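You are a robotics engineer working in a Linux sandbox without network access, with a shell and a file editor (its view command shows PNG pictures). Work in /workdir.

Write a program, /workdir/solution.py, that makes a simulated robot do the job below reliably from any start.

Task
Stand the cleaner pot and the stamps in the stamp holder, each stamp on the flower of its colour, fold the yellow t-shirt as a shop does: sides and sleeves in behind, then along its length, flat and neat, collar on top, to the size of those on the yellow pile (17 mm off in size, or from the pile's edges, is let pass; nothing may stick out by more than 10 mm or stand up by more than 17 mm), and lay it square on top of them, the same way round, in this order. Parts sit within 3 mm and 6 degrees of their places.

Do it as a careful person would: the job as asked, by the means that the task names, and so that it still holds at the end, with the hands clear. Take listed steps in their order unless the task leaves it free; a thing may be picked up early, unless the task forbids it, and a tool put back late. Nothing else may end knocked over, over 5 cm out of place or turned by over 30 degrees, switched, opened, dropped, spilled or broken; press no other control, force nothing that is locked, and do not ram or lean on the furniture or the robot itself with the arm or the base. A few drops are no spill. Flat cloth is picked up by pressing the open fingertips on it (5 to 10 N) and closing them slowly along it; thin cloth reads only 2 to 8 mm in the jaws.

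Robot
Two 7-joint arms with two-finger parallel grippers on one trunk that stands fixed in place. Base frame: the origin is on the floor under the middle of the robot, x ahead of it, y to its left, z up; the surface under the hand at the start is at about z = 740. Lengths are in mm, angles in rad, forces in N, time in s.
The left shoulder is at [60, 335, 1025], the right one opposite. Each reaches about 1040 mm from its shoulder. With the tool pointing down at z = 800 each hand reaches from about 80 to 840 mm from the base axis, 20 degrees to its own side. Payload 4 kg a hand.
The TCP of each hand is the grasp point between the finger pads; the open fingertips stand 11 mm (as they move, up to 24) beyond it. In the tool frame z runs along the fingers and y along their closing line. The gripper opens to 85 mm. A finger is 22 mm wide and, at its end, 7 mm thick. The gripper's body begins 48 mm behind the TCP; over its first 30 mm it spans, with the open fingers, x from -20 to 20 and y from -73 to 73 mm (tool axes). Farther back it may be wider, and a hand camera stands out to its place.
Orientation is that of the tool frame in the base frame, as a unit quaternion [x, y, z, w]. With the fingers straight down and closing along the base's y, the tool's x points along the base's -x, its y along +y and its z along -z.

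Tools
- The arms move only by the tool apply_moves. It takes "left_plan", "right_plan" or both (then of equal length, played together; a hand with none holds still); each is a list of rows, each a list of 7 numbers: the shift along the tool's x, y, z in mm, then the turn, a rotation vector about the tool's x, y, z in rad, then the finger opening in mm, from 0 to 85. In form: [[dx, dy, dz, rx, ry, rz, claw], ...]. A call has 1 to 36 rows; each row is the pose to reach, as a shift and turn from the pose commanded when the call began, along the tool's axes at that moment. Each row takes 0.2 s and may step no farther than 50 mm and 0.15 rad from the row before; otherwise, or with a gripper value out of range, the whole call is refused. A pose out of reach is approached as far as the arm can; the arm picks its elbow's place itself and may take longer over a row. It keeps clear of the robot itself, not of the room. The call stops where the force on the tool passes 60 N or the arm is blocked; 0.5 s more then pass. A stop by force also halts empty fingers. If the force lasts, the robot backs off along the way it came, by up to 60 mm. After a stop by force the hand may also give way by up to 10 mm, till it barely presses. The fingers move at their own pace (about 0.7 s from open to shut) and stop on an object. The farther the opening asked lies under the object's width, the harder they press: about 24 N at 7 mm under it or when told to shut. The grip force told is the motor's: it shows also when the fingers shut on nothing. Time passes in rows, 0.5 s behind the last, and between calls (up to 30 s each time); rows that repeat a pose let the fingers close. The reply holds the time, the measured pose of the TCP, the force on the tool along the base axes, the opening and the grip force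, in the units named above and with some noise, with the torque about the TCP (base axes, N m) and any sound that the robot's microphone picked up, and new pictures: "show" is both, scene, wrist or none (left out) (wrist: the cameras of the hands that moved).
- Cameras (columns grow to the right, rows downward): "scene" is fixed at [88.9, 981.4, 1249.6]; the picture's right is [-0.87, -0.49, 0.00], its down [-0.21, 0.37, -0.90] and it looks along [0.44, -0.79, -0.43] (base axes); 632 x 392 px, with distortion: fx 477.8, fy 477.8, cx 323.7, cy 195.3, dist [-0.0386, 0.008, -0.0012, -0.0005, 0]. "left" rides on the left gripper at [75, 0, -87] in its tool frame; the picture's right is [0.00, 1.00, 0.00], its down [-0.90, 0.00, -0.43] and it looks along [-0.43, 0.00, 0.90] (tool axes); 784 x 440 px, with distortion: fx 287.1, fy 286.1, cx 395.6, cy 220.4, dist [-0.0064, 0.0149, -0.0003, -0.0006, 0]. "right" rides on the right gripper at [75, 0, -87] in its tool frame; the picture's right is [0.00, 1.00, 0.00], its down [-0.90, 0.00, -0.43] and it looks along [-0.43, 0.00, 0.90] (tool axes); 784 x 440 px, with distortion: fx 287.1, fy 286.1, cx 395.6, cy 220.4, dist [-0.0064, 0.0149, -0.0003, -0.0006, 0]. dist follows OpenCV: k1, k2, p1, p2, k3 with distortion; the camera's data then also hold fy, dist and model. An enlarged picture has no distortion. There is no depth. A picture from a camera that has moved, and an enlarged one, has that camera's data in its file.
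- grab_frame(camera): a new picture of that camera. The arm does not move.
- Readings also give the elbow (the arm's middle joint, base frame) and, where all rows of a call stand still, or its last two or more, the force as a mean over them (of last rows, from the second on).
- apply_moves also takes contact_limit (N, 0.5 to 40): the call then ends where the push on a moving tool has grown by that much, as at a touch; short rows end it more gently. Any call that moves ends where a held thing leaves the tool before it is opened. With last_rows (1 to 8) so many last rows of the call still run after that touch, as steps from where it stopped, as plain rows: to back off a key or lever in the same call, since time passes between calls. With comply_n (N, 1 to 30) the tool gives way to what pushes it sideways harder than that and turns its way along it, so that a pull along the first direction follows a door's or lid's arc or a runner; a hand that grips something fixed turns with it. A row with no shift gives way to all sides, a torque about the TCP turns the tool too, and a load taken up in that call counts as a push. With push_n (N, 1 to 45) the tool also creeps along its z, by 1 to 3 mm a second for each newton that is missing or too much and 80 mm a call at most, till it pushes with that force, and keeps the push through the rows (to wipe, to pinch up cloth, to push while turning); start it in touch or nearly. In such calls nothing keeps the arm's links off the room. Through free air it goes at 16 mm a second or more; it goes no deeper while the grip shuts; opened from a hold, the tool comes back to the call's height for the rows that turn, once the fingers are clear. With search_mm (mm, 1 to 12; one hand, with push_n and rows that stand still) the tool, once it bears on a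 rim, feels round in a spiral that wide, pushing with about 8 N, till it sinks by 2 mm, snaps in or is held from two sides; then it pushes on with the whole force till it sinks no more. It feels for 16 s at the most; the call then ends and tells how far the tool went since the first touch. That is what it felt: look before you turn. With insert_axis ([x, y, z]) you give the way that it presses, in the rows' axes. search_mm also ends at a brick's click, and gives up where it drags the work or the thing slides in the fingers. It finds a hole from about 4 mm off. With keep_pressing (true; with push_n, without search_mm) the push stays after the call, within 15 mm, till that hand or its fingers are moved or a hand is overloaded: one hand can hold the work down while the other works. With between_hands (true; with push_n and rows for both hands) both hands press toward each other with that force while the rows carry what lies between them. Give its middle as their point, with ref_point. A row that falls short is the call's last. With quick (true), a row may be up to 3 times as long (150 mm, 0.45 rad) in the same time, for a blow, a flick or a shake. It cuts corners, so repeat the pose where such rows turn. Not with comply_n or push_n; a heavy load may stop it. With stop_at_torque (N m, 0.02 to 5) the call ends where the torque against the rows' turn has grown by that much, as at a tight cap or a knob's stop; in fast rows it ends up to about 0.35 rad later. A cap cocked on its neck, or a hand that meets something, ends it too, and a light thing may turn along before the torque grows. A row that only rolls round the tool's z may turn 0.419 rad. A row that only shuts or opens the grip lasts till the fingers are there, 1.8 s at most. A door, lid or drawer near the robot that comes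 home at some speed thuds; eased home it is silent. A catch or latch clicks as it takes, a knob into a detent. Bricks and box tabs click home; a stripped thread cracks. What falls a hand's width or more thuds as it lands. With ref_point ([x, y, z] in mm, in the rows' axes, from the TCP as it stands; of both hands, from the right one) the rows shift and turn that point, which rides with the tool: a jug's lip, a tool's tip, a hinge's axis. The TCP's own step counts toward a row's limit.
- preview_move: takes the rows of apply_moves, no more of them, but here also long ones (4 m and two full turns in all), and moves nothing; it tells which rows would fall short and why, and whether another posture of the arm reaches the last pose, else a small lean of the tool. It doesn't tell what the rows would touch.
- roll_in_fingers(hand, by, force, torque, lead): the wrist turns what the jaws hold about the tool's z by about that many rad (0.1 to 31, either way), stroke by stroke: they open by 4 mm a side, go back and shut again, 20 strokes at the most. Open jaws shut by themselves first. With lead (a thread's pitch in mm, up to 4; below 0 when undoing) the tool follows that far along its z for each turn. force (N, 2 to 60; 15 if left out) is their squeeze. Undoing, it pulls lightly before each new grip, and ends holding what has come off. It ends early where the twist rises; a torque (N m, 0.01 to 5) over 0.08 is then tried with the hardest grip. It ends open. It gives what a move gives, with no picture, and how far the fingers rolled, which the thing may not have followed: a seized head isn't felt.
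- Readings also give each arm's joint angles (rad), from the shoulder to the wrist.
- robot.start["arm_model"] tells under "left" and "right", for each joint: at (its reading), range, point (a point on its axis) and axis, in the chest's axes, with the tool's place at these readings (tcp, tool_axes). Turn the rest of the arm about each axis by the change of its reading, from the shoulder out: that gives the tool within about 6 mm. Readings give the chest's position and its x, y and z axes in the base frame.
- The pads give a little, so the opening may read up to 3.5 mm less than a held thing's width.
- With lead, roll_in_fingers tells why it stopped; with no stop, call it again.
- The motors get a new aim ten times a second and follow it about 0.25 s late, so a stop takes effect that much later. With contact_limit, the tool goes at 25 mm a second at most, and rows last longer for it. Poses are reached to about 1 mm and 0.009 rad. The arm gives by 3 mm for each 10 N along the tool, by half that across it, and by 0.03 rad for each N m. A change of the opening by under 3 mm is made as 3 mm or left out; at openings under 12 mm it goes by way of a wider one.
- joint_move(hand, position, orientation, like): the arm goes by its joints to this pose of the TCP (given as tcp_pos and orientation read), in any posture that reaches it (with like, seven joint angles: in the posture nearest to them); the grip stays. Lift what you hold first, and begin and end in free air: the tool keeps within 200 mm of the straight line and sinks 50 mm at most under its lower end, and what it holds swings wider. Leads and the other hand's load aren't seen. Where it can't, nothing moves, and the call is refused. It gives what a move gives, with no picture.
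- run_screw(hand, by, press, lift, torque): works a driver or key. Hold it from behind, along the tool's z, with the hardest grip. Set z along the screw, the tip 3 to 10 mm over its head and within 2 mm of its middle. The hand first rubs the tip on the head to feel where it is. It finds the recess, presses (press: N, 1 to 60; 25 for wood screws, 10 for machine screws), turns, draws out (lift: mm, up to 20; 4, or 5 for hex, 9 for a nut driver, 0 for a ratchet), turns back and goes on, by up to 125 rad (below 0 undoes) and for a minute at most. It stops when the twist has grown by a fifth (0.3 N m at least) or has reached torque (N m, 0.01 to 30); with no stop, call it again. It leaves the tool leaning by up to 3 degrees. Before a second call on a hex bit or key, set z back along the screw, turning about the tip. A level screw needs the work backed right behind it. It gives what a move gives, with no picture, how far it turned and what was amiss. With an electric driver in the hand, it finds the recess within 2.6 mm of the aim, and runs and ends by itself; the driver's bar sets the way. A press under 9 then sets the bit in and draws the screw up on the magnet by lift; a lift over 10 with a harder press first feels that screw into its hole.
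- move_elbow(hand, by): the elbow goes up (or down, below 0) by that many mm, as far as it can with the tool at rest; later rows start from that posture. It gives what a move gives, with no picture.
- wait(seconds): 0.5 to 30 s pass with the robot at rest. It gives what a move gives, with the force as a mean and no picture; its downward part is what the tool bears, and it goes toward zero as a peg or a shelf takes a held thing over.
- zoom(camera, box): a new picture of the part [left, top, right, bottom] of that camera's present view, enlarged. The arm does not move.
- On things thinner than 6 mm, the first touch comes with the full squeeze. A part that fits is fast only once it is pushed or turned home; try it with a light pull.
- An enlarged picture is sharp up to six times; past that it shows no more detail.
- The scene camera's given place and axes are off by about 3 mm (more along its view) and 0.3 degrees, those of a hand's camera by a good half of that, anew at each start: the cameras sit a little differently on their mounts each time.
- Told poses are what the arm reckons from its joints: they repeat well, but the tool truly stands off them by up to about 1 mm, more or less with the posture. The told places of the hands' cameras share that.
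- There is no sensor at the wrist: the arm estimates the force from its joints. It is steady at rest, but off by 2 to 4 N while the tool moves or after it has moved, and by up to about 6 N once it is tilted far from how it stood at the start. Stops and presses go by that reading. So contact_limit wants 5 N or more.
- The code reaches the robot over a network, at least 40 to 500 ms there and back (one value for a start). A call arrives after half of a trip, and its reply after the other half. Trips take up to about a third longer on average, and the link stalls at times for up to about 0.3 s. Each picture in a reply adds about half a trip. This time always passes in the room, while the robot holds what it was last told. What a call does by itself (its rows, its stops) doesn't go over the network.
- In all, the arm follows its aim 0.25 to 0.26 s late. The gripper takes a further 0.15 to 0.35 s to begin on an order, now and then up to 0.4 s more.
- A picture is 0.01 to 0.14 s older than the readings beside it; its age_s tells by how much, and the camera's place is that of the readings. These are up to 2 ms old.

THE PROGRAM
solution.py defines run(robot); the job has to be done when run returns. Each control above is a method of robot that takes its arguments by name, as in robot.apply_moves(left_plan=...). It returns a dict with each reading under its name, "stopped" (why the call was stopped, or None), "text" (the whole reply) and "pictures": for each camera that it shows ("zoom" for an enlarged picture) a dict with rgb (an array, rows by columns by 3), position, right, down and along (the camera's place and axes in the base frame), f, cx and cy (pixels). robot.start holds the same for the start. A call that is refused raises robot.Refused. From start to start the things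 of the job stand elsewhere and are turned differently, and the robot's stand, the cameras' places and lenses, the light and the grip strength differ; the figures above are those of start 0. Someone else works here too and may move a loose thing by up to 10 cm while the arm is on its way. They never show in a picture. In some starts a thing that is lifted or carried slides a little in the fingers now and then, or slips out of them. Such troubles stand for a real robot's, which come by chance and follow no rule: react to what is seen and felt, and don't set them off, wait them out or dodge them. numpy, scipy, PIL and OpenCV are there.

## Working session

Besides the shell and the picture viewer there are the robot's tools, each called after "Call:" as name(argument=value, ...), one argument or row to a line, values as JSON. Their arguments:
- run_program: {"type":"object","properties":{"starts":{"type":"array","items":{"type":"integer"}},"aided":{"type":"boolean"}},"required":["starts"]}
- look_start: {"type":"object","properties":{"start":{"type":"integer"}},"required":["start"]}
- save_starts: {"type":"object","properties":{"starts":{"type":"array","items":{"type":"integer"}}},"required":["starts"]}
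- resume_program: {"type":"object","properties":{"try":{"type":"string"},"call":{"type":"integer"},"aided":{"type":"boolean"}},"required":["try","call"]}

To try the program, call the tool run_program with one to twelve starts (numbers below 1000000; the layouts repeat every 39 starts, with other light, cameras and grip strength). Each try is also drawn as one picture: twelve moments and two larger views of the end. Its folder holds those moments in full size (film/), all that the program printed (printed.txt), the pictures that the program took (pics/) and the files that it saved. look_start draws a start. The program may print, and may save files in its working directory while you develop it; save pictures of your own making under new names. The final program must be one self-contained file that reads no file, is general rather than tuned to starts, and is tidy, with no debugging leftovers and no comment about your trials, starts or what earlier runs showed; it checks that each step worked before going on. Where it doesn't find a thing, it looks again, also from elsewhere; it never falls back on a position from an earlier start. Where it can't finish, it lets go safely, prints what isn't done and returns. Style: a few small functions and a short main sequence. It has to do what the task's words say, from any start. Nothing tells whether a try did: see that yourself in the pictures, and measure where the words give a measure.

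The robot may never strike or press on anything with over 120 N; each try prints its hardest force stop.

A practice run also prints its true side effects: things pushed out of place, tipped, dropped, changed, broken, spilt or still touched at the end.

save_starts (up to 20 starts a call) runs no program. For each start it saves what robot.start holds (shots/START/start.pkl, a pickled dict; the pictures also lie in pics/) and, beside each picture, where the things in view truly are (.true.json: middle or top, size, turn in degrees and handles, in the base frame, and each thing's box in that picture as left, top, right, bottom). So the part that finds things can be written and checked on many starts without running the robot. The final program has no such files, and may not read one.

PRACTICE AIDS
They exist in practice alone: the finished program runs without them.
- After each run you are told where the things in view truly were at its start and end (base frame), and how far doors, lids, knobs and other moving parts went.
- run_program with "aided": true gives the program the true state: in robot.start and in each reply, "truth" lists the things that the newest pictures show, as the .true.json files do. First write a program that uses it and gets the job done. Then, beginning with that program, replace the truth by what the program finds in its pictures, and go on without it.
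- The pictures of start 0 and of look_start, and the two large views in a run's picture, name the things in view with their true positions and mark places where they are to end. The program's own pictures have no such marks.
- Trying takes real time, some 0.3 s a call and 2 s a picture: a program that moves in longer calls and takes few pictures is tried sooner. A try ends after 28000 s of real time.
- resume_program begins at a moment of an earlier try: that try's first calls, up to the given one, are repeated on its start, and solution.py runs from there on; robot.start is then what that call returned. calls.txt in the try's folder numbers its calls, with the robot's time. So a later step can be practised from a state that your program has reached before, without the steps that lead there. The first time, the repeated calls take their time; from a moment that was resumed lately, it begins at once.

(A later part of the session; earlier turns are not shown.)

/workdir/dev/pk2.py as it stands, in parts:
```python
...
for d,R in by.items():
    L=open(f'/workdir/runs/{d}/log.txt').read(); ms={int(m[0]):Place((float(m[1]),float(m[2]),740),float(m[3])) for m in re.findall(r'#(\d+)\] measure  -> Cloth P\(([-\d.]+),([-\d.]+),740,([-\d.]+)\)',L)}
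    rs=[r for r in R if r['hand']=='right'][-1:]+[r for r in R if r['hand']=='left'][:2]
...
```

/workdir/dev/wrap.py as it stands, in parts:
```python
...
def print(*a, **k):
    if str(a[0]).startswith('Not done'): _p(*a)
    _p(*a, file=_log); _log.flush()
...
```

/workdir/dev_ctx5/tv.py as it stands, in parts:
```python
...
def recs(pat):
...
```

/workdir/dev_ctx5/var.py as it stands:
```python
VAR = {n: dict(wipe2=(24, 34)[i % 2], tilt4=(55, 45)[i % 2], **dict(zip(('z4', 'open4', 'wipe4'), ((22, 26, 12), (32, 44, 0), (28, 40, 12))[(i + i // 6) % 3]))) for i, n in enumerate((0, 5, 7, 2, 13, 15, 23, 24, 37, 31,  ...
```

```bash
cd /workdir; cat dev/task2.py
```

```text
FIRST_FOLD, WIDTH, LENGTH = 99, 186, 220


def find_pile(rig):
    for distance in (360, 420, 300):
        rough = rig.search(["right"], spot_pile, "yellow pile", (540, 400, 540))
        pile = fit_pile(rig.view("right", rough(), distance), rough)
        if pile:
            return pile
    raise Undone("the yellow pile cannot be made out")


def find_shirt(rig):
    """The place of the spread t-shirt: the middle of its hem, heading for the collar."""
    for hand in ("right", "left", "right"):
        rough = rig.search([hand], fit_shirt, "t-shirt", (600, 20, 600))
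        shirt = fit_shirt(rig.view(hand, rough(-15), 600), rough)
        if shirt:
            return shirt.moved(SHIRT[0, 0])
    raise Undone("the t-shirt does not lie spread out")


def measure(rig, hand, place, length, across, pile, height=6):
    """Looks down on the cloth that runs ahead from a place."""
    middle = place.moved(length / 2, np.mean(across), height)
    cam = rig.view(hand, middle(), 1.35 * np.ptp(across) + 30)
    return Cloth(cloth_points(Plan(cam, middle, (length / 2 + 50, np.ptp(across) / 2 + 30), 1), pile), place)


def follow(rig, path):
    return rig.go({h: [poses[h] for poses in path] for h in path[0]})


def pinch(rig, grips, inward=None, least=1.5, force=7, over=8):
    """Presses the open fingertips on the cloth and closes them; at an edge, the inner finger stays where it is. Lets go if it holds too little."""
    rig.travel(**{h: rig.arms[h].eased(backed(p, 80)) for h, p in grips.items()})
    if rig.go({h: [backed(p, over + by) for by in (30, 10, 0)] for h, p in grips.items()}):
        plans, rows = {}, int(max(p[6] for p in grips.values()) / 4)
        for h, p in grips.items():
            sweep = np.sign(rig.in_tool(h, inward[h])[1]) * np.linalg.norm(inward[h]) if inward else 0
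            closing = [(p[6] - w, w if w >= 12 else 0) for w in p[6] * np.r_[1 - steps(rows), 0, 0]]
            plans[h + "_plan"] = [[0, sweep * shut / 2, 0, 0, 0, 0, float(w)] for shut, w in [(0, p[6])] * (4 + over // 5) + closing]
        rig.claw.update(dict.fromkeys(grips, 0))
        if not rig.play(push_n=force, **plans):
            rig.go({h: [rig.at(h)] * 2 for h in grips})
        if holds(rig, grips, least):
            return True
    let_go(rig, grips, 26)
    return False


def holds(rig, hands, least):
    return all(least <= rig.width(h) < 14 for h in hands)


def let_go(rig, hands, opening=18, wipe=None):
    """Opens the fingers and draws them off the cloth, sideways first by the wipe, which strokes a pinched edge flat."""
    at = {h: raised(rig.at(h), claw=opening) for h in hands}
    off = {h: rig.arms[h].eased(moved(p, wipe[h] if wipe else 0)) for h, p in at.items()}
    rig.go({h: [at[h], backed((at[h] + p) / 2, 1), backed(p, 6), backed(p, 25), rig.arms[h].eased(raised(backed(p, 25), 50))] for h, p in off.items()})


def swing(rig, ends, rises, n=14):
    """Takes the hands over an arc to their end poses."""
    starts = {h: rig.at(h) for h in ends}

    def on_arc(h, t):
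        a, b = starts[h], ends[h]
        return np.r_[a[:3] + (b - a)[:3] * (1 - np.cos(np.pi * t)) / 2 + rises[h] * np.sin(np.pi * t) * Z, (a + (b - a) * ease(1.3 * t))[3:6], 0]
    return follow(rig, [{h: rig.arms[h].eased(on_arc(h, t)) for h in ends} for t in steps(n)])


def between(a, b, t):
    return Place(a() + (b() - a()) * t, a.angle + (b.angle - a.angle) * t)


def bar(rig, middle, lean=0, claw=0, way=None):
    """Poses for the hands at the two ends of the t-shirt's length, closing across it."""
    along, tilt = heading(middle.angle), lean * heading(middle.angle + 90)
    right = rig.arms["right"].eased(pose(middle(182), middle.angle + 180, claw, tilt), way)
    ahead = right[3:5] @ along[:2]
    aside = np.clip(ahead, max(ahead - 25, 0), max(ahead - 25, 28)) * along
    return dict(left=rig.arms["left"].eased(pose(middle(-182), middle.angle + 180, claw, tilt + aside), way), right=right)


def lay_face_down(rig, line, body, strip):
    """Lifts the t-shirt, held along its first fold, till it hangs, and lays it out face down with that side and sleeve on its back."""
    a, b = line.moved(0, 60 * body, 385), strip.moved(214, 275, 385)
    path = [bar(rig, between(a, b, s).moved(0, 60 * body * (ease(t) - 1), 381 * (ease(0.1 + 0.9 * t) - 1)), 35 * s)
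            for t, s in zip(steps(26) * 26 / 12, ease(steps(26) * 1.25 - 0.25))]
    down = [(275, 385)] * 3 + [(277, 367), (275, 353), (267, 340), (249, 325), (224, 305)] + [(224 - 295 * t, 305 - 289 * t) for t in steps(12)] + [(-91, 12)]
    follow(rig, path + [bar(rig, strip.moved(214, v, z), 35) for v, z in down])
    let_go(rig, HANDS)


def turn_over(rig, strip):
    for _ in range(3):
        line = find_shirt(rig).moved(216, FIRST_FOLD)
        if pinch(rig, bar(rig, line, claw=38, way=heading(line.angle))):
            return lay_face_down(rig, line, -1, strip)
    raise Undone("the t-shirt cannot be picked up")


def lay_again(rig, cloth, strip):
    """Takes the t-shirt up by its first fold, so that it hangs out smooth, and lays it out anew."""
    rear = cloth.corner(-1, -1)[0]
    a, b = (strip(u, cloth.span(1, u)[0] + 12) for u in (rear + 30, rear + 385))
    line = Place((a + b) / 2 + 4 * heading(strip.angle), bearing(b - a))
    if pinch(rig, bar(rig, line, claw=40, way=heading(line.angle)), dict.fromkeys(HANDS, heading(line.angle + 90)), over=14):
        lay_face_down(rig, line.moved(0, 16), 1, strip)


def lies_flat(cloth):
    """Whether the t-shirt lies with one side folded and the other spread out."""
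    near, hem, cuff = cloth.corner(-1, -1), cloth.corner(-1, 1), cloth.corner(0.27, 0.96)
    widths = [np.ptp(cloth.span(1, near[0] + u)) for u in (25, 110, 200)]
    return np.abs(np.r_[hem - near - (0, 255), cuff - near - (330, 340)]).max() < 25 and np.ptp(widths) < 14


def is_strip(cloth):
    """Whether the cloth is a straight strip as wide as the shirts on the pile."""
    edges = np.array([cloth.span(1, u) for u in np.linspace(15, cloth.span(0)[1] - 45, 12)])
    return np.abs(edges - np.outer(np.linspace(WIDTH - 6, WIDTH, 12), (-0.5, 0.5))).max() < 9


def fold_side(rig, cloth):
    """Folds the far side and its sleeve over, by the corners of the hem and the cuff."""
    strip, back = cloth.place, -heading(cloth.place.angle + 90)
    corners = cloth.corner(-1, 1) + (16, -3), cloth.corner(0.27, 0.96) - (2, 9)
    grips, ends, rises = {}, {}, {}
    for h, (u, v), yaw, claw, bend, z in zip(HANDS, corners, (strip.angle + 180, strip.angle + 344), (36, 36), (14, 37), (12, 18)):
        near = cloth.span(1, u)[0]
        grips[h] = rig.arms[h].eased(pose(strip(u, v), yaw, claw), heading(yaw + 180))
        ends[h] = pose(strip(u, 2 * (near + WIDTH) + bend - v + claw / 2 - 18, z), yaw, 0, -40 * back)
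        rises[h] = 0.8 * (v - near - WIDTH)
    if not pinch(rig, grips, dict.fromkeys(HANDS, back)):
        return False
    swing(rig, ends, rises)
    let_go(rig, HANDS, wipe=dict(left=12 * back, right=24 * back))
    return True


def fold_sides(rig, strip, pile):
    turn_over(rig, strip)
    for _ in range(4):
        cloth = measure(rig, "right", strip, 450, (-110, 260), pile)
        if lies_flat(cloth):
            if not fold_side(rig, cloth):
                continue
            cloth = measure(rig, "right", strip, 450, (-125, 125), pile)
            if is_strip(cloth.squared()):
                return cloth.squared()
        lay_again(rig, cloth, strip)
    raise Undone("the t-shirt's sides are not folded neatly")


def fold_length(rig, cloth, attempt):
    """Folds the collar end over onto the hem, by the edges of the shoulders; each attempt takes a deeper bite."""
    strip, collar, claw = cloth.place, cloth.span(0)[1], 40 + 4 * attempt
    grips, ends, inward = {}, {}, {}
    for h, v, splay, pull in (("right", 75, 0, (32, 5)), ("left", -75, 25, (39, -2))):
        inward[h], across = -heading(strip.angle - splay), heading(strip.angle - splay + 90)
        tip = strip(cloth.span(0, v - 7 * (h == "left"), 4)[1], v, 3) + (8 + 4 * attempt) * inward[h]
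        lean = max(0, grips["right"][3]) + 9 if grips else 0
        grips[h] = rig.arms[h].eased(pose(tip, strip.angle + 270 - splay, claw, (4 + 2 * attempt) * inward[h] + lean * across), across)
        u, v = strip.local(tip + claw / 2 * inward[h]) + pull
        lean = max(0, ends["right"][3]) + 16 if ends else 0
        ends[h] = rig.arms[h].eased(pose(strip(2 * (collar - LENGTH) - u, v, 22), strip.angle + 270 + splay, 0, (lean, 5)))
    if not pinch(rig, grips, inward, 2, 10, 15):
        return False
    swing(rig, ends, dict.fromkeys(HANDS, 80), 18)
    let_go(rig, HANDS, 24, dict.fromkeys(HANDS, -20 * heading(strip.angle)))
    return True


def corner_grip(arm, cloth, hem):
    """A pose for pinching all layers at a side of the collar end; the fingers point inward as far as the arm allows."""
    packet, side = cloth.place, arm.side
    front, inward = heading(packet.angle), -side * heading(packet.angle + 90)
    u = min(cloth.corner(1, side)[0], hem) - 20
    edge, shoulder = (cloth.span(1, at, 4)[int(side > 0)] for at in (u, hem + 10))
    bite = np.clip(side * (edge - shoulder) + 20, 26, 35)
    tip = packet(u, edge - side * bite, 4)
    return arm.easiest(pose(tip, packet.angle + 180, 2 * bite + 12, roll * inward + lean * front) for limit, roll in ((24, 12), (45, 9), (55, 6)) for lean in TILTS[:2 * limit])


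class Hold:
    """The folded t-shirt pinched at both sides of its collar end. Places are those of the middle of its folded edge."""

    def __init__(self, rig, packet, most_lean):
        self.rig, self.arms, self.most_lean = rig, rig.arms, most_lean
        self.leans = {h: rig.at(h)[3:5] @ heading(packet.angle)[:2] for h in HANDS}
        self.grips = {h: packet.local(rig.at(h)[:3]) + (4 - 0.7 * self.leans[h], 3 * arm.side) for h, arm in self.arms.items()}
        self.hang = np.mean([u for u, _ in self.grips.values()])

    def poses(self, place, u, z, slope=0.0):
        """The hands lean with the slope of the cloth, as far as that keeps the left wrist off the right shoulder."""
        front, left = heading(place.angle), heading(place.angle + 90)
        tips = {h: place(u + (at - self.hang) * np.cos(slope), v, z + (at - self.hang) * np.sin(slope)) for h, (at, v) in self.grips.items()}
        for more in np.arange(self.most_lean, -13, -2) * np.sin(slope):
            poses = {h: arm.eased(pose(tips[h], place.angle + 180, 0, (max(12, self.leans[h] * np.cos(slope)) + more) * front - 14 * arm.side * left))
                     for h, arm in self.arms.items()}
            if self.arms["left"].wrist(poses["left"])[0] > 175:
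                break
        return poses

    def carry(self, source, goal):
        a, b = source.moved(15, 0, self.hang + 80), goal.moved(-10, 0, self.hang + 45)
        rise = [self.poses(source, 15 + (self.hang - 10) * np.cos(t), 10 + (self.hang + 70) * np.sin(t), t) for t in steps(9) * np.pi / 2]
        return (follow(self.rig, rise) and holds(self.rig, HANDS, 5)
                and follow(self.rig, [self.poses(between(a, b, t), 0, 0, np.pi / 2) for t in ease(steps(20))]))

    def lay(self, place):
        """Lays the hanging t-shirt down from its folded edge on and draws it straight."""
        descent = [self.poses(place, (self.hang - 35) * t - 10, self.hang + 45 - (self.hang + 15) * t, np.pi / 2 * (1 - t)) for t in np.r_[0, 0, steps(12)]]
        follow(self.rig, descent + [self.poses(place, self.hang - 45 * (1 - t), 30 - 8 * t) for t in steps(6)])

    def release(self, place, hands):
        down = self.poses(place, self.hang, 14)
        self.rig.go({h: raised(down[h], 11 * np.sin(np.radians(abs(down[h][3:5] @ heading(place.angle)[:2])))) for h in hands}, step=8)
        let_go(self.rig, hands, 30, {h: 14 * self.arms[h].side * heading(place.angle + 90) for h in hands})


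def stack(rig, cloth, hem, pile, most_lean):
    """Lifts the folded t-shirt by the sides of its collar end and draws it onto the pile; the right hand goes on alone where the left cannot follow."""
    if not pinch(rig, {h: corner_grip(arm, cloth, hem) for h, arm in rig.arms.items()}, None, 5, 12, 30):
        return False
    hold = Hold(rig, cloth.place, most_lean)
    goals = [pile.moved(-LENGTH / 2 - 4 - 0.67 * short, 3 + 0.74 * short) for short in range(0, 100, 5)]
    goal = next((g for g in goals if np.hypot(*hold.poses(g, hold.hang, 22)["left"][3:5]) < 55), goals[-1])
    arrived = hold.carry(cloth.place, goal)
    end = goal if arrived else cloth.place
    hold.lay(end)
    if arrived and goal is not goals[0]:
        let_go(rig, ["left"], 26, dict(left=12 * heading(goal.angle + 90)))
        rig.go({"right": hold.poses(goals[0], hold.hang, 24)["right"]}, step=8)
        hold.release(goals[0], ["right"])
    else:
        hold.release(end, HANDS)
    return arrived


def pat(rig, pile):
    """Presses the side folds of the t-shirt on the pile flat with the shut fingers."""
    spots = [rig.arms["right"].eased(pose(pile(u, v, 10), pile.angle + 180, 0)) for v in (61, -65) for u in (70, 32, -6, -44, -80)]
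    rig.travel(right=raised(spots[0], 65))
    for p in spots:
        rig.go({"right": [raised(p, 65), raised(p, 28)]})
        rig.go({"right": p}, contact_limit=12)
        rig.go({"right": raised(p, 65)})


def lies_square(rig, pile):
    """Whether the top t-shirt shows its print the same way round as the pile and has its edges at the pile's."""
    cam, top = rig.view("right", pile(), 380, pile.angle + 180), pile.moved(z=22)
    cloth = Cloth(cloth_points(Plan(cam, top, (170, 150), 1)), top)
    score, flower = fit_print(Plan(cam, top.moved(-60), (80, 80), 1), range(-12, 13, 2))
    edges = np.r_[cloth.span(0), cloth.span(1)] - np.outer(PILE, (-0.5, 0.5)).ravel()
    return score > 0.5 and np.abs(np.r_[edges, top.local(flower()) + (60, 0)]).max() < 17


def measure_folded(rig, place, pile):
    return measure(rig, "left", place, LENGTH, (-125, 125), pile, 12).squared()


def fold_in_half(rig, cloth, pile):
    """Gives the folded t-shirt and how far its hem lies from the fold."""
    for attempt in range(4):
        if fold_length(rig, cloth, attempt) and (packet := measure_folded(rig, cloth.place.moved(190, turn=180), pile)).span(0)[1] < LENGTH + 40:
            return packet, packet.place.local(cloth.place())[0]
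        cloth = measure(rig, "right", cloth.place, 450, (-125, 125), pile).squared()
    raise Undone("the t-shirt cannot be folded along its length")


def fold_shirt(rig, holder, pile):
    edge = rig.search(["right"], spot_edge, "table's edge", (540, 400, 540))
    strip = Place((max(480, edge + 122), min(holder(0, -92)[1] - 52, max(pile()[1] + 585, 190)), TABLE), -90)
    return fold_in_half(rig, fold_sides(rig, strip, pile), pile)


def slide_nearer(rig, packet, pile):
    """Slides the folded t-shirt toward the pile, under the open fingertips, till both hands can take it without leaning far."""
    by = packet.place()[1] - max(pile()[1] + 190, -85)
    if by < 40:
        return packet
    goal, p = packet.place.moved(-by), rig.arms["right"].eased(pose(packet.place(40, 0, 8), packet.place.angle + 180, 85))
    rig.travel(right=raised(p, 20))
    rig.go({"right": [p] * 9 + [moved(p, goal() - packet.place())]}, step=14, push_n=7)
    rig.go({"right": raised(rig.at("right"), 60)})
    return measure_folded(rig, goal, pile)


def lay_on_pile(rig, packet, hem, pile):
    packet = slide_nearer(rig, packet, pile)
    for most_lean in (28, 20, 10, 0):
        pile = fit_pile(rig.view("right", pile(), 360), pile) or find_pile(rig)
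        if stack(rig, packet, hem, pile, most_lean):
            pat(rig, pile)
            if not lies_square(rig, pile):
                raise Undone("the t-shirt does not lie square on the pile")
            return
        packet = measure_folded(rig, packet.place, pile)
    raise Undone("the t-shirt cannot be lifted onto the pile")


def clear_hands(rig):
    """Sets down by touch whatever the hands still hold and takes them out of the way."""
    for hand in HANDS:
        if rig.claw[hand] == 0 and rig.width(hand) > 1.5:
            rig.go({hand: raised(rig.at(hand), TABLE - rig.at(hand)[2])}, step=4, contact_limit=8)
            let_go(rig, [hand], min(rig.width(hand) + 25, 85))
    with suppress(Undone):
        rig.travel()


def run(robot):
    rig, left = Rig(robot), ["fill the stamp holder", "fold the t-shirt", "lay it on the pile"]
    try:
        for hand, arm in rig.arms.items():
            rig.jump(hand, arm.parked)
        holder = Holder(rig)
        fill_holder(rig, holder)
        left.pop(0)
        pile = find_pile(rig)
        packet, hem = fold_shirt(rig, holder.place, pile)
        left.pop(0)
        lay_on_pile(rig, packet, hem, pile)
        left = [f"stand the {thing.label} in its pocket" for thing in holder.lacks()]
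        print("Not done: " + ", ".join(left) if left else "Done.")
    except (Undone, robot.Refused) as reason:
        print(f"Not done: {', '.join(left)} ({reason})")
    clear_hands(rig)
```

```bash
cd /workdir; cat dev/wrap.py dev/var.py; cat dev/tv.py; cat dev/ev2.py; cat dev/top.py
```

```text
# ---- dev wrapper
import time, pickle, inspect, functools
np.set_printoptions(precision=1, suppress=True, linewidth=220)
T0 = time.time(); _p = print; _log = open('log.txt', 'w'); REC = []; G = {}; P = {}
def print(*a, **k):
    if str(a[0]).startswith('Not done'): _p(*a)
    _p(*a, file=_log); _log.flush()
KEY = {(400, 541): 0, (552, 621): 1, (398, 452): 2, (386, 388): 3, (401, 403): 4, (333, 562): 5, (352, 396): 6, (336, 517): 7, (444, 577): 8, (433, 594): 9, (376, 505): 10, (349, 375): 11, (464, 371): 12, (514, 565): 13, (415, 442): 14, (444, 487): 15, (379, 442): 16, (468, 467): 17, (503, 541): 18, (480, 456): 19, (457, 510): 20, (379, 431): 21, (307, 425): 22, (536, 365): 23, (520, 453): 24, (426, 487): 25, (304, 340): 26, (409, 368): 27, (493, 490): 28, (313, 452): 29, (482, 420): 30, (515, 540): 31, (413, 539): 32, (472, 506): 33, (330, 434): 34, (410, 354): 35, (416, 332): 36, (567, 612): 37, (372, 547): 38}
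def layout(robot):
    t = next((t for t in robot.start.get('truth') or [] if t['name'].startswith('red')), None)
    return KEY[min(KEY, key=lambda k: np.linalg.norm(np.array(k) - t['centre'][:2]))] if t else -1
def short(x):
    if isinstance(x, Place): return f'P({x.origin[0]:.1f},{x.origin[1]:.1f},{x.origin[2]:.0f},{x.angle:.1f})'
    if isinstance(x, Thing): return x.name
    if isinstance(x, Cloth):
        if x.span(1)[1] < 180: x = x.squared()
        r, f = x.span(0)
        return f'Cloth {short(x.place)} area {len(x.uv)} u {r:.0f}..{f:.0f} v ' + ' '.join('%.0f:%.0f..%.0f' % (u, *x.span(1, u)) for u in np.linspace(r + 15, f - 45, 5)) + ' ends ' + ' '.join('%d:%.0f..%.0f' % (v, *x.span(0, v, 4)) for v in (-74, 0, 74))
    if isinstance(x, (tuple, list)): return '(' + ' '.join(map(short, x)) + ')'
    if isinstance(x, dict): return '{cam}' if 'rgb' in x else '{' + ' '.join(f'{k}:{short(v)}' for k, v in x.items()) + '}'
    if isinstance(x, (float, np.floating)): return f'{x:.2f}'
    return '' if isinstance(x, (Rig, Holder)) else str(x)
def stage(): return '/'.join(f.function for f in inspect.stack(0)[::-1] if f.function in STAGES)
def traced(name, owner=None, args=False, after=None):
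    f = getattr(owner, name) if owner else globals()[name]
    @functools.wraps(f)
    def g(*a, **k):
        r = f(*a, **k); rig = G['rig']
        print(f"[{rig.read['time']:.0f}s {time.time()-T0:.0f}r #{G['n']}] {name}", short(a) if args else '', '->', short(r), after(rig, *a) if after else '')
        return r
    setattr(owner, name, g) if owner else globals().__setitem__(name, g)
STAGES = ('find_pile', 'find_shirt', 'measure', 'stack', 'search', 'held_place', 'pick', 'insert', 'find', 'fold_shirt', 'bring_nearer', 'lacks', 'rescue', 'advance', 'set_down', 'transfer', 'lies_square', 'pat', 'carry', 'lay', 'fold_length', 'fold_side', 'lay_on_pile', 'slide_nearer')
class Spy:
    def __init__(s, robot): s.r = robot; s.start = robot.start; s.Refused = robot.Refused
    def __getattr__(s, name):
        def call(**k):
            G['n'] += 1
            try: r = getattr(s.r, name)(**k)
            except s.Refused as e: print('  !! refused', f"#{G['n']}", name, stage(), str(e)[:200]); raise
            if r.get('truth'): G['truth'] = r['truth']
            odd = [l[:230] for l in r['text'].split('\n') if 'out of reach' in l]
            if (r.get('stopped') and 'contact_limit' not in k) or odd: print('  !!', f"#{G['n']}", name, stage(), r.get('stopped'), odd, r['left_elbow'], r['right_elbow'], r['left_tcp_pos'], r['right_tcp_pos'])
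            return r
        return call
_look = Rig.look
def look(self, hand, centre=None, radius=None):
    cam = _look(self, hand, centre, radius)
    REC.append(dict(tag=stage(), n=G['n'], hand=hand, cam=cam, truth=G.pop('truth', None), at=self.at(hand), width=self.width(hand))); G['last'] = REC[-1]
    pickle.dump(REC[-1], open('rec.pkl', 'ab'))
    return cam
Rig.look = look
_init = Rig.__init__
def init(self, robot): _init(self, robot); G['rig'] = self
Rig.__init__ = init
def true_of(word, full=False):
    t = next((t for t in G['last']['truth'] or [] if t['name'].startswith(word)), None)
    return t and (t if full else [t[k] for k in (('top_z',) if 'corners' in t else ('centre', 'yaw', 'tilt'))])
def snap(rig, c, r=300, word=''):
    cam = rig.robot.start['pictures']['scene']; m = project(cam, c); k = r * cam["f"] / np.linalg.norm(np.asarray(c) - cam["position"]); h, w = cam["rgb"].shape[:2]
    z = rig.robot.zoom(camera="scene", box=[int(max(0, m[0] - k)), int(max(0, m[1] - k * .62)), int(min(w, m[0] + k)), int(min(h, m[1] + k * .62))])
    T = G.pop('truth', None); pickle.dump(dict(tag='snap', n=G['n'], cam=z['pictures']['zoom'], truth=T), open('rec.pkl', 'ab'))
    if word and not any(t['name'].startswith(word) for t in T or []): rig.robot.grab_frame(camera='left'); T = G.pop('truth', None)
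    return next((t for t in T or [] if t['name'].startswith(word)), None)
hands_of = lambda rig, *a: ' '.join(f'{h[0]}{rig.at(h)[:6]} w{rig.width(h)}' for h in HANDS)
traced('fit', Thing, after=lambda rig, t, *a: (t.name, true_of('cleaner' if t.is_pot else t.name)))
traced('refit', Holder, after=lambda rig, h, *a: (short(h.place), round(rig.nearer['left'], 1), true_of('stamp holder')))
traced('search', Rig); traced('lower', after=lambda rig, r, h, p, a: ((rig.at(h) - p)[:6], rig.width(h)))
_lift = lift
def lift(rig, hand, thing):
    if not stage().endswith('transfer'): return _lift(rig, hand, thing)
    a = rig.at(hand); rig.look(hand); rig.go({hand: [raised(a, claw=0)] * 2}); w = rig.width(hand); rig.look(hand); rig.claw[hand] = a[6]
    r = _lift(rig, hand, thing); rig.look(hand); print('lift', a[:6], w, rig.width(hand), r is not None, true_of('cleaner' if thing.is_pot else thing.name)); return r
traced('lacks', Holder); traced('spot_fallen', Thing, after=lambda rig, t, *a: (t.name, true_of('cleaner' if t.is_pot else t.name)))
traced('transfer', after=lambda rig, r, h, t, a, b: (h, a, b))
for n in ('insert', 'rescue', 'bring_nearer', 'find_shirt', 'lies_flat', 'is_strip', 'lay_again', 'held_place'): traced(n)
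traced('find_pile', after=lambda *a: true_of('folded')); traced('measure', after=lambda *a: true_of('yellow'))
_pinch = pinch
def pinch(rig, grips, *a, **k): G['grips'] = grips; return _pinch(rig, grips, *a, **k)
traced('holds', after=lambda rig, *a: ' '.join(f'{h[0]} aim{p[3:]} got{(rig.at(h) - p)[:3]} w{rig.width(h)} elb{np.array(rig.read[h + "_elbow"]).astype(int)}' for h, p in G['grips'].items()))
traced('follow', after=hands_of); 
def stereo(rig, hand, centre, tag, radius=160, yaw=180):
    arm = rig.arms[hand]; p = arm.viewpoint(centre, 330, yaw); cams = []
    for d in ((0, 0, 0), (-20, 60, 0), (-20, -60, 0), (-70, 0, 0)):
        rig.travel(**{hand: arm.eased(moved(p, d))}); cams.append(_look(rig, hand, centre, radius))
    T = G.pop('truth', None); pickle.dump(dict(tag=tag, n=G['n'], cams=cams, centre=centre, truth=T), open('stereo.pkl', 'ab'))
    t = next((t for t in T or [] if t['name'].startswith('yellow')), None); print('stereo', tag, t and t['top_z'])
def cloth_at(rig, tag, centre, r):
    pile = G['pile']; t = snap(rig, centre, r, 'yellow')
    if t: print(tag, pile.local(t['corners']).ravel(), 'hem', pile.local(t['own_corners'][:2]).ravel(), 'neck', pile.local(t['neck']), t['top_z'])
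_stack = stack
def stack(rig, cloth, hem, pile, *a): G['pile'] = pile; return _stack(rig, cloth, hem, pile, *a)
_carry = Hold.carry
def carry(s, *a): r = _carry(s, *a); cloth_at(s.rig, 'hang', G['pile'](-100, 0, 90), 220); return r
Hold.carry = carry
_pat = pat
def pat(rig, pile):
    rig.travel(); cloth_at(rig, 'first', pile(), 170); _pat(rig, pile); rig.travel(); cloth_at(rig, 'patted', pile(), 170)
    if P.get('stereo'): stereo(rig, 'right', pile(0, 0, 30), 'patted')
traced('lies_square')
_travel = Rig.travel; RNG = np.random.default_rng(int(time.time() * 1e3) % 2**31); DROPPED = set()
def travel(rig, **goals):
    f = next((f for f in inspect.stack(0) if f.function in ('insert', 'bring_nearer')), None)
    for h, p in goals.items():
        if f and P.get('drops') and rig.claw[h] == 0 and rig.width(h) > 15 and (name := f.frame.f_locals['thing'].name) not in DROPPED:
            DROPPED.add(name)
            if RNG.random() < P['drops'] or name == 'pot':
                a = rig.over(h, rig.at(h)); m = a + (rig.over(h, p) - a) * RNG.uniform(0.3, 1); m[3:5] += RNG.uniform(10, 45) * heading(RNG.uniform(0, 360))[:2]; m = rig.arms[h].eased(m)
                rig.go({h: [a, m]}); rig.go({h: [raised(m, claw=70)] * 3}); print('DROP', name, m)
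    _travel(rig, **goals)
Rig.travel = travel
_fold_shirt = fold_shirt
def fold_shirt(rig, holder, pile):
    if P.get('drops'): raise Undone('drops only')
    return _fold_shirt(rig, holder, pile)
_run = run
def run(robot):
    G['n'] = 0; pickle.dump(dict(robot.start), open('start.pkl', 'wb')); n = layout(robot); P.update(VAR.get(n, {})); print('layout', n, P)
    try: _run(Spy(robot))
    except Exception: import traceback; print(traceback.format_exc()); _p('CRASH', traceback.format_exc()[-200:]); return
VAR = {n: dict(stereo=1) for n in range(39)}
import sys,glob,pickle,time,numpy as np,cv2,os
sys.path.insert(0,'/workdir/dev'); os.chdir('/tmp')
exec(''.join(open(f'/workdir/dev/{f}.py').read() for f in ('lib','vis','task1','task2')))
np.set_printoptions(precision=1,suppress=True,linewidth=200)
def load_rec(d):
    R=[]
    with open(d+'/rec.pkl','rb') as f:
        while True:
            try: x=pickle.load(f)
            except EOFError: return R
            R+=x if isinstance(x,list) else [x]
def recs(pat):
    for d in sorted(glob.glob('/workdir/runs/'+pat)):
        if not os.path.exists(d+'/rec.pkl'): continue
        gain={}
        for i,r in enumerate(load_rec(d)):
            c=r['cam']
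            if 'gain' not in c and r['tag']!='snap':
                hand=r['hand']='right' if i==1 or r['tag'] in('pot','pot held','down','strip','final') else 'left'
                gain.setdefault(hand,white_balance(c['rgb'])); c['gain']=exposed(c['rgb'],gain[hand]); c['claw']=85 if r['tag'] in ('survey','holder','end','down','strip','packet','final') else 45
            r['T']={t['name'].split()[0] if 'stamp holder' not in t['name'] else 'holder':t for t in (r['truth'] or [])[::-1]}
            yield d.split('/')[-1],r
def sheet(items,cols,w,h=None,name='s'):
    h=h or w*440//784; ims=[]
    for label,a in items:
        a=a[...,::-1] if a.dtype==np.uint8 else np.clip(a[...,::-1]*255,0,255).astype(np.uint8)
        s=min(w/a.shape[1],h/a.shape[0]); a=cv2.resize(np.ascontiguousarray(a),None,fx=s,fy=s,interpolation=cv2.INTER_AREA)[:h,:w]; im=np.zeros((h,w,3),np.uint8); im[:a.shape[0],:a.shape[1]]=a
        cv2.putText(im,label,(3,13),0,.45,(0,0,255),1,cv2.LINE_AA); ims.append(im)
    while len(ims)%cols: ims.append(np.zeros_like(ims[0]))
    cv2.imwrite(f'/workdir/viz/{name}.png',np.vstack([np.hstack(ims[i:i+cols]) for i in range(0,len(ims),cols)]))
"""ev2.py PAT: scores of stands_at against the truth"""
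exec(open('/workdir/dev/tv.py').read())
import collections
S=collections.defaultdict(list); H={}
for pat in sys.argv[1:]:
  for d,r in recs(pat):
    if not r['tag'].endswith('lacks') or 'dist' in r['cam'] or 'holder' not in r['T']: continue
    t=r['T']['holder']; sh,place=fit_outline(r['cam'],HOLDER,Place((*t['centre'][:2],740),t['yaw']+90),6)
    if d not in H:
        s,cols,_=read_labels(r['cam'],place); H[d]=dict(zip(['pot']+cols,[POT_POCKET]+POCKETS))
    for name,pk in H[d].items():
        pocket=place.moved(*pk,POCKET_FLOOR); t=r['T'].get('cleaner' if name=='pot' else name); th=Thing(name)
        seated=bool(t and t['tilt']<10 and np.hypot(*pocket.local(t['centre']))<5)
        plan=Plan(r['cam'],pocket.moved(z=th.top-3),(45,45),0.5)
        sc,top=match_standing(plan,name)
        i=tuple(np.array(plan.u.shape)//2)
        S[name,seated].append((sc,np.hypot(*pocket.local(top())),*[plan.share(plan.wood&(plan.val>v),disc(22))[i] for v in(.3,.4,.5)],plan.share((plan.sat<.15)&(plan.val>.6),disc(22))[i],th.stands_at(r['cam'],pocket)))
np.set_printoptions(precision=2)
for k in sorted(S): a=np.array(S[k],float); print(k,len(a),a.min(0),a.max(0))
if os.environ.get('SH'):
    items=[]
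    for pat in sys.argv[1:]:
      last=None
      for d,r in recs(pat):
        if not r['tag'].endswith('lacks') or 'dist' in r['cam'] or 'holder' not in r['T']: continue
        t=r['T']['holder']; sh,place=fit_outline(r['cam'],HOLDER,Place((*t['centre'][:2],740),t['yaw']+90),6)
        for name in ('purple','pink'):
            pocket=place.moved(*H[d][name],POCKET_FLOOR); t=r['T'].get(name); th=Thing(name)
            seated=bool(t and t['tilt']<10 and np.hypot(*pocket.local(t['centre']))<5)
            if th.stands_at(r['cam'],pocket)!=seated and last!=(d,name,str(t and t['centre'])):
                last=(d,name,str(t and t['centre'])); print(d,r['n'],name,t and (t['centre'],t['tilt'],pocket.local(t['centre'])))
                items.append((d[-8:]+name,Plan(r['cam'],pocket.moved(z=45),(45,45),0.4).rgb))
    sheet(items[:18],6,220,220)
"""top.py RUN [tag]: ortho views of the finished pile with the pile's true box and the let-pass band"""
exec(open('/workdir/dev/tv.py').read())
items=[]; last={}
for d,r in recs(sys.argv[1]+'_*'):
    if r['tag'].endswith(sys.argv[2] if len(sys.argv)>2 else 'fold_shirt') and 'dist' in r['cam']: last[d]=r
for d,r in last.items():
    F=[t for t in r['truth'] or [] if t['name'].startswith('folded')]
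    if not F: continue
    t=max(F,key=lambda t:t['centre'][2]); place=Place((*t['centre'][:2],797),t['yaw']+90); g=.6
    im=(np.clip(Plan(r['cam'],place,(150,130),g).rgb[::-1,::-1],0,1)*255).astype(np.uint8).copy(); c=np.array(im.shape[1::-1])/2
    cv2.rectangle(im,tuple((c-np.array((94.5,114.5))/g).astype(int)),tuple((c+np.array((94.5,114.5))/g).astype(int)),(255,0,0),1)
    y=r['T'].get('yellow'); items.append((d.split('start')[1]+f" top {y and y['top_z']}",im))
sheet(items,6,260,300)
```

```bash
cd /workdir; python3 dev/top.py 030 lies_square; python3 dev/lg.py 030 'patted|!!|lay_again' | cut -c1-220 | head -50; cat dev/lg.py | head -20; cat dev/show.py
```

```text
== 1010 layout 35 {stereo: 1}
patted [112.7 -85. 110.3 80.1 -97.1 91.5 -102.6 -104.4] hem [72.4 27.6 75. -40. ] neck [115.3 -26.9] 813
stereo patted 813
== 1017 layout 3 {stereo: 1}
patted [109.4 -86.7 100.2 89.3 -100.8 90.1 -102.8 -96.2] hem [73.9 27.7 68.5 -33.4] neck [119.4 -10.1] 813
stereo patted 813
== 1022 layout 8 {stereo: 1}
== 1025 layout 11 {stereo: 1}
patted [99.1 92.3 -106.5 89.4 -98.3 -93.8 103.7 -87. ] hem [81.1 41.5 67.7 -26.9] neck [111.7 -4.6] 812
stereo patted 812
== 1028 layout 14 {stereo: 1}
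patted [107. -92.8 96.4 90.5 -105.9 88.6 -99.2 -101.2] hem [87.9 37.2 79.5 -36.4] neck [109.5 -10.3] 810
stereo patted 810
== 1029 layout 15 {stereo: 1}
patted [112.3 -89.1 96.9 102.3 -109. 92.9 -101.8 -95. ] hem [78.2 39.8 71.8 -26.8] neck [115.6 6.4] 809
stereo patted 809
== 1037 layout 23 {stereo: 1}
patted [99.8 -87.6 82.8 84.6 -119.7 86.1 -119.5 -91. ] hem [64.6 39.8 58.2 -22.7] neck [89.9 -12.5] 811
stereo patted 811
== 1044 layout 30 {stereo: 1}
patted [100.3 -94.8 102.8 84.5 -107. 94.2 -105.6 -101.4] hem [79.6 25. 71. -41.6] neck [109.5 -7.2] 812
stereo patted 812
== 359 layout 8 {stereo: 1}
 !! #274 apply_moves advance/insert stopped in row 6 (left hand): the held thing left the tool; the commanded pose is now the measured one [] [254.9,576.2,1305] [121.9,-497.9,1406.1] [538.2,512.8,874.4] [420.2,-560.9,102
== 378 layout 27 {stereo: 1}
== 382 layout 31 {stereo: 1}
patted [107.3 -79. 94.5 95.8 -109.7 89.6 -93.1 -104.1] hem [84.2 33.2 78.6 -35.1] neck [107.3 -1.8] 813
stereo patted 813
== 388 layout 37 {stereo: 1}
patted [104.8 84.9 -100.7 101.5 -108.8 -85.8 102.4 -88.2] hem [79.7 53.2 73.7 -26. ] neck [100.3 -8.3] 812
stereo patted 812
"""lg.py RUN pattern [starts]: compact log lines"""
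import sys,glob,re
for d in sorted(glob.glob(f'/workdir/runs/{sys.argv[1]}_*')):
    s=d.split('start')[1]
    if sys.argv[3:] and s not in sys.argv[3:]: continue
    L=open(d+'/log.txt').read().split('\n'); print('==',s,L[0].replace("'",''))
    for l in L[1:]:
        if re.search(sys.argv[2],l):
            l=re.sub(r'\[\d+s \d+r (#\d+)\]',r'\1',l); l=re.sub(r' elb\[[^\]]*\]','',l); l=re.sub(r'(\d)\.0\b',r'\1',l); l=re.sub(r'\s+',' ',l).replace('[ ','[').replace(', ',',').replace('->','')
            print(l[:250])
"""show.py cols w RUN_START:n,n,.. | RUN:tagsuffix[k]  [crop=l,t,r,b]"""
exec(open('/workdir/dev/tv.py').read())
items=[]; crop=None
for a in sys.argv[3:]:
    if a.startswith('crop='): crop=[int(v) for v in a[5:].split(',')]; continue
    pat,what=a.split(':'); pat=pat.replace('_','_start') if '_' in pat else pat+'_*'
    by={}
    for d,r in recs(pat): by.setdefault(d,[]).append(r)
    for d,R in by.items():
        for w in what.split(','):
            if w.isdigit(): rs=[r for r in R if r['n']==int(w)]
            else:
                tag,k=(w.split('@')+[None])[:2]; rs=[r for r in R if r['tag'].endswith(tag)]
                if k is not None: rs=rs[int(k):][:1]
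            for r in rs:
                im=r['cam']['rgb']
                if crop and 'dist' in r['cam']: im=im[crop[1]:crop[3],crop[0]:crop[2]]
                items.append((f"{d.split('start')[1]} #{r['n']} {r['tag'].split('/')[-1]}",im))
w=int(sys.argv[2]); sheet(items,int(sys.argv[1]),w,crop and w*(crop[3]-crop[1])//(crop[2]-crop[0]))
```

View /workdir/viz/s.png

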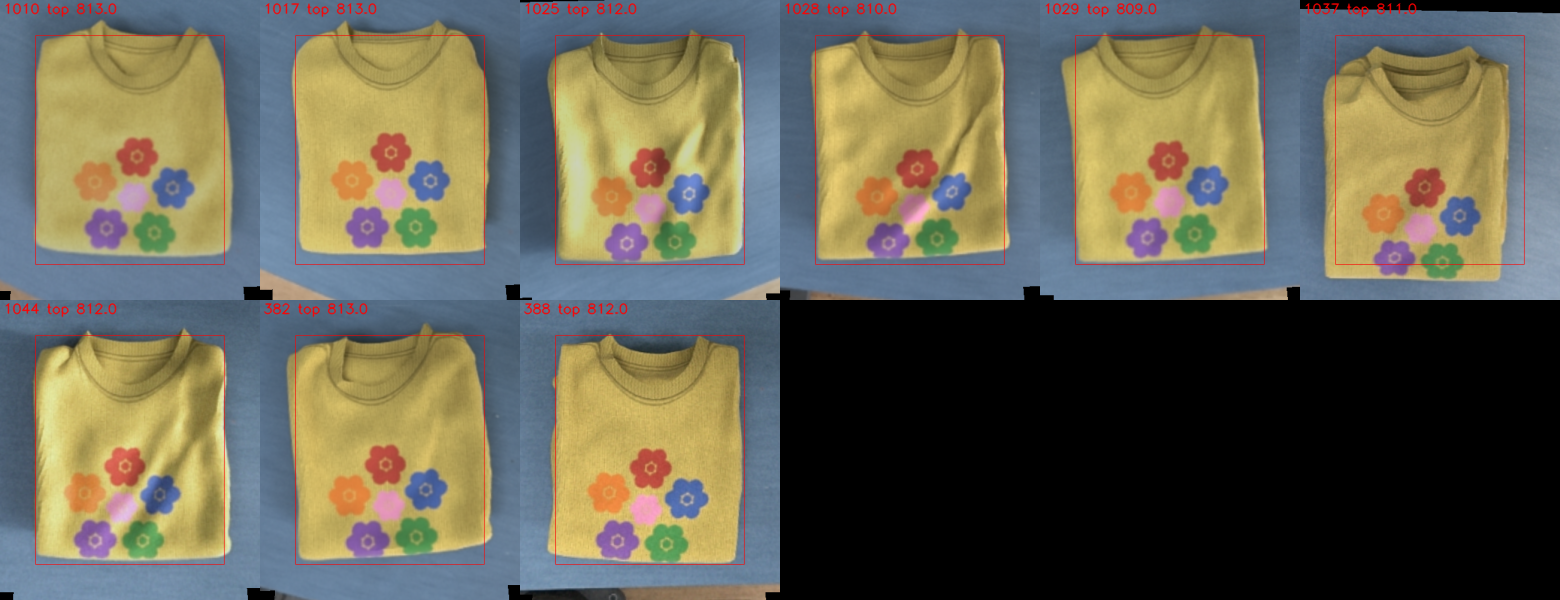

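```bash
cd /workdir; python3 dev/lg.py 030 '.' 1037 | tail -22; cat > /tmp/a.py <<'E'
exec(open('/workdir/dev/tv.py').read())
for d,r in recs('030_start1037'):
    F=[(t['centre'],t['yaw']) for t in r['truth'] or [] if t['name'].startswith('folded')]
    if F and r['n']>100: print(r['n'],r['tag'],F)
E
python3 /tmp/a.py | tail -14; python3 dev/show.py 3 520 030_1037:snap
```

```text
#175 measure  Cloth P(584,106.2,740,-90) area 119103 u 1..430 v 16:-101..165 108:-102..162 200:-102..160 293:-102..223 385:-105..183 ends -74:-2..424 0:1..423 74:2..424 [764]
#175 lies_flat  True 
#178 holds  True l aim[-0. -9. 90. 36.] got[-15.3 -0.5 3.5] w2.8 r aim[8.8 30.8 254. 36. ] got[-15.6 4.2 6.9] w1.6
#179 follow  True l[606.5 88.1 747.2 28. 5.3 90.1] w2.8 r[546. -227.7 753.5 17.4 -5.2 254. ] w1.6
#183 measure  Cloth P(563.6,108,740,-88.9) area 76428 u -0..434 v 15:-91..88 108:-90..90 202:-88..90 295:-86..89 389:-88..86 ends -74:0..415 0:1..425 74:-3..432 [772]
#183 is_strip  True 
#186 holds  True r aim[-0.1 4. 181.1 40. ] got[2.6 18. 0.5] w4.3 l aim[16.2 -2.8 156.1 40. ] got[11.6 13.4 2.5] w4.3
#187 follow  True l[498.3 110.1 757.8 17. 5.7 205.7] w4 r[640.3 119.9 755.9 1.1 6. 181.3] w4
#191 measure  Cloth P(565,-77.4,740,90.4) area 33682 u -1..217 v 14:-89..91 54:-89..88 93:-90..88 133:-90..89 172:-89..92 ends -74:-2..211 0:68..211 74:3..211 [772]
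#197 holds  True l aim[12. 0.1 270.4 65.2] got[11.5 -1.3 1.1] w8.4 r aim[-12.1 17.9 270.4 64. ] got[-6.1 5. 3.6] w9.3
#198 follow  True l[511. -60.7 976.2 19.6 34.4 269.4] w7.1 r[620.7 -61.5 970.8 -14.4 39.6 270.4] w8.7
#198 holds  True l aim[12. 0.1 270.4 65.2] got[11.4 -148.3 232.2] w7.1 r aim[-12.1 17.9 270.4 64. ] got[-6.3 -149.9 226.8] w8.7
#199 follow  True l[464.7 -507.1 989.3 55.8 -31.9 195.2] w6.8 r[499.3 -610.8 980.9 35.3 24.6 195.4] w8.1
hang [-125.9 -22. -160.2 132.1 -229.1 129.9 -228.4 -45.3] hem [-145.6 89.9 -141.1 25.6] neck [-125.8 40.1] 1035
#201 follow  True l[636.5 -461.1 801.3 37. -41. 195.1] w6.8 r[664.5 -570.6 797.7 14.1 18.6 194.7] w8.1
first [99.1 -86.4 82.2 78.6 -118. 84.6 -116.6 -91.8] hem [64.6 39.8 58.2 -22.7] neck [89.7 -13.5] 821
patted [99.8 -87.6 82.8 84.6 -119.7 86.1 -119.5 -91. ] hem [64.6 39.8 58.2 -22.7] neck [89.9 -12.5] 811
stereo patted 811
#250 lies_square  True 
#253 refit  True ('P(771.5,250.3,740,-0.1)',np.float64(1.7),[[771,250,751],-90,0])
#253 lacks  () 
Done.
139 advance/search [([656.0, -569.0, 771.0], -75.0), ([658.0, -571.0, 750.0], -77.0)]
141 advance/insert/pick [([656.0, -569.0, 771.0], -75.0), ([658.0, -571.0, 750.0], -77.0)]
143 advance/insert/pick [([656.0, -569.0, 771.0], -75.0), ([658.0, -571.0, 750.0], -77.0)]
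147 advance/insert/pick/held_place [([656.0, -569.0, 771.0], -75.0), ([658.0, -571.0, 750.0], -77.0)]
149 advance/insert [([656.0, -569.0, 771.0], -75.0), ([658.0, -571.0, 750.0], -77.0)]
155 lacks [([656.0, -569.0, 771.0], -75.0), ([658.0, -571.0, 750.0], -77.0)]
160 find_pile [([656.0, -569.0, 771.0], -75.0), ([658.0, -571.0, 750.0], -77.0)]
191 fold_shirt/fold_shirt/measure [([656.0, -569.0, 771.0], -75.0), ([658.0, -571.0, 750.0], -77.0)]
194 lay_on_pile [([656.0, -569.0, 771.0], -75.0), ([658.0, -571.0, 750.0], -77.0)]
200 snap [([656.0, -569.0, 771.0], -75.0), ([658.0, -571.0, 750.0], -77.0)]
207 snap [([675.0, -573.0, 771.0], -74.0), ([667.0, -572.0, 750.0], -78.0)]
240 snap [([675.0, -573.0, 771.0], -74.0), ([667.0, -572.0, 750.0], -78.0)]
250 lay_on_pile/lies_square [([675.0, -573.0, 771.0], -74.0), ([667.0, -572.0, 750.0], -78.0)]
253 lacks [([675.0, -573.0, 771.0], -74.0), ([667.0, -572.0, 750.0], -78.0)]
```

View /workdir/viz/s.png

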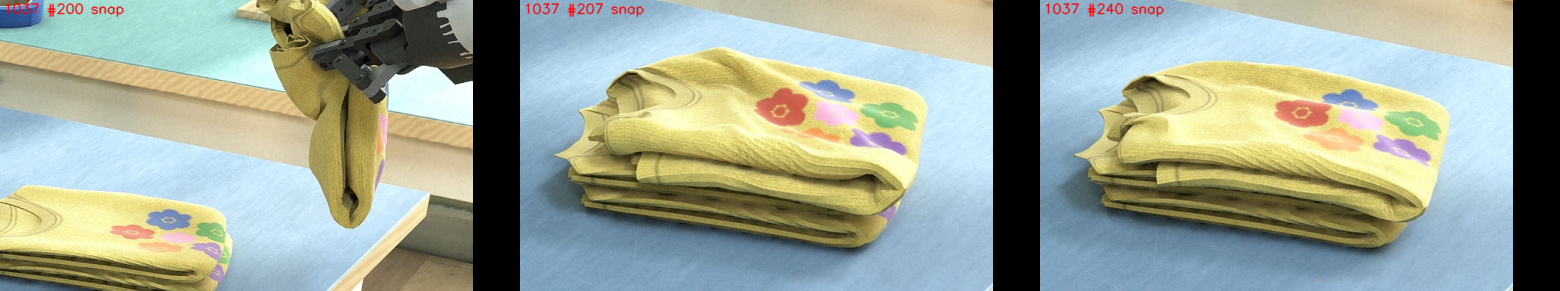

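```bash
cd /workdir; cat > dev/slid.py <<'E'
"""slid.py RUN..: how far the pile's shirts moved, with the hands' last lay poses"""
exec(open('/workdir/dev/tv.py').read())
import re,collections
for run in sys.argv[1:]:
    by=collections.defaultdict(list)
    for d,r in recs(run+'_*'):
        F=sorted([t for t in r['truth'] or [] if t['name'].startswith('folded')],key=lambda t:-t['centre'][2])
        if len(F)==2: by[d].append((r['tag'],np.array([t['centre'][:2] for t in F]),F[0]['yaw']))
    for d,L in by.items():
        log=open(f'/workdir/runs/{d}/log.txt').read()
        if 'patted' not in log: continue
        f=re.findall(r'follow.*',log)[-1]; f=re.sub(r'\s+',' ',f[f.index(' l['):]); f=re.sub(r'\.\d?','',f)
        print(d.replace('start',''),log.split()[1],L[0][1][0].astype(int),int(L[0][2]),'moved',(L[-1][1]-L[0][1]).astype(int).ravel(),f)
E
python3 dev/slid.py 024 025 030
```

```text
024_317 5 [ 414 -280] -85 moved [0 0 0 0]  l[ 441 -206 798 18 -12 185] w6 r[ 453 -333 797 15 17 185] w9
024_320 8 [ 415 -313] -89 moved [0 0 0 0]  l[ 456 -241 799 13 -13 181] w6 r[ 459 -373 797 16 15 181] w7
024_321 9 [ 455 -300] -90 moved [0 0 0 0]  l[ 489 -227 798 15 -14 181 ] w6 r[ 487 -367 797 18 15 180] w8
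024_330 18 [ 591 -323] -75 moved [0 0 0 0]  l[ 616 -246 798 15 -10 196 ] w6 r[ 642 -379 796 28 23 196] w8
024_335 23 [ 656 -569] -75 moved [7 1 3 1]  l[ 632 -461 799 37 -40 196] w6 r[ 664 -592 797 16 19 195] w7
024_344 32 [ 471 -427] -90 moved [0 0 0 0]  l[ 511 -354 799 13 -16 180] w5 r[ 518 -485 797 11 14 181] w6
024_345 33 [ 574 -480] -60 moved [0 0 0 0]  l[ 579 -397 799 28 -22 210] w8 r[ 648 -505 796 2 18 210] w7
024_346 34 [ 479 -421] -99 moved [1 0 0 0]  l[ 538 -361 798 13 -20 171 ] w7 r[ 519 -492 797 14 12 170] w6
024_347 35 [ 560 -592] -64 moved [0 0 0 0]  l[ 560 -506 799 37 -41 206] w6 r[ 621 -618 796 4 17 206] w7
024_348 36 [ 598 -516] -92 moved [0 0 0 0]  l[ 647 -448 799 32 -42 179] w8 r[ 649 -572 798 12 14 179 ] w8
024_349 37 [ 564 -310] -92 moved [0 0 0 0]  l[ 603 -241 799 12 -14 179] w6 r[ 598 -373 797 24 14 178] w8
024_350 38 [ 479 -368] -92 moved [0 0 0 0]  l[ 520 -297 797 11 -14 179] w6 r[ 521 -429 797 13 13 178] w7
025_352 1 [ 558 -306] -108 moved [0 0 0 0]  l[ 629 -249 796 8 -18 162] w8 r[ 595 -378 798 15 10 162] w6
025_356 5 [ 414 -280] -85 moved [0 0 0 0]  l[ 450 -210 798 13 -12 185] w6 r[ 467 -338 797 9 15 185] w7
025_360 9 [ 455 -300] -90 moved [0 0 0 0]  l[ 503 -232 798 12 -13 181] w6 r[ 513 -357 798 11 14 182 ] w7
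025_363 12 [ 612 -565] -68 moved [1 0 0 0]  l[ 611 -472 800 37 -39 203 ] w6 r[ 664 -590 797 5 17 202] w7
025_364 13 [ 629 -352] -103 moved [0 0 0 0]  l[ 699 -294 798 19 -27 167] w8 r[ 675 -427 797 14 11 167] w7
025_369 18 [ 591 -323] -75 moved [0 0 0 0]  l[ 612 -243 799 15 -10 195] w8 r[ 655 -372 797 7 16 195] w6
025_375 24 [ 636 -485] -115 moved [1 0 0 0]  l[ 705 -399 798 29 -45 154] w5 r[ 651 -519 796 16 8 154] w6
025_388 37 [ 564 -310] -92 moved [0 0 0 0]  l[ 621 -245 798 11 -14 177] w8 r[ 622 -373 798 12 13 177] w6
030_1010 35 [ 560 -592] -64 moved [0 0 0 0]  l[ 562 -502 801 37 -41 206] w7 r[ 623 -610 797 4 18 207] w9
030_1017 3 [ 495 -541] -67 moved [0 0 0 0]  l[ 511 -459 798 28 -28 204 ] w7 r[ 567 -574 796 4 17 204] w8
030_1025 11 [ 499 -545] -112 moved [0 0 0 0]  l[ 564 -499 798 23 -44 159 ] w7 r[ 525 -616 797 16 9 159] w7
030_1028 14 [ 534 -474] -83 moved [0 0 0 0]  l[ 570 -401 800 22 -25 187] w5 r[ 593 -523 797 9 16 187] w6
030_1029 15 [ 530 -450] -96 moved [0 0 0 0]  l[ 584 -387 798 19 -26 175] w8 r[ 579 -509 797 12 13 175] w6
030_1037 23 [ 656 -569] -75 moved [19 -4  9 -1]  l[ 636 -461 801 37 -41 195] w6 r[ 664 -570 797 14 18 194] w8
030_1044 30 [ 595 -472] -87 moved [0 0 0 0]  l[ 635 -403 799 27 -32 184] w8 r[ 646 -528 797 10 15 183] w6
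030_382 31 [ 501 -329] -75 moved [1 0 0 0]  l[ 525 -251 799 15 -10 196] w7 r[ 566 -373 798 7 17 196] w8
030_388 37 [ 564 -310] -92 moved [1 0 0 0]  l[ 614 -249 799 11 -14 178] w7 r[ 611 -371 797 12 13 178] w5
```

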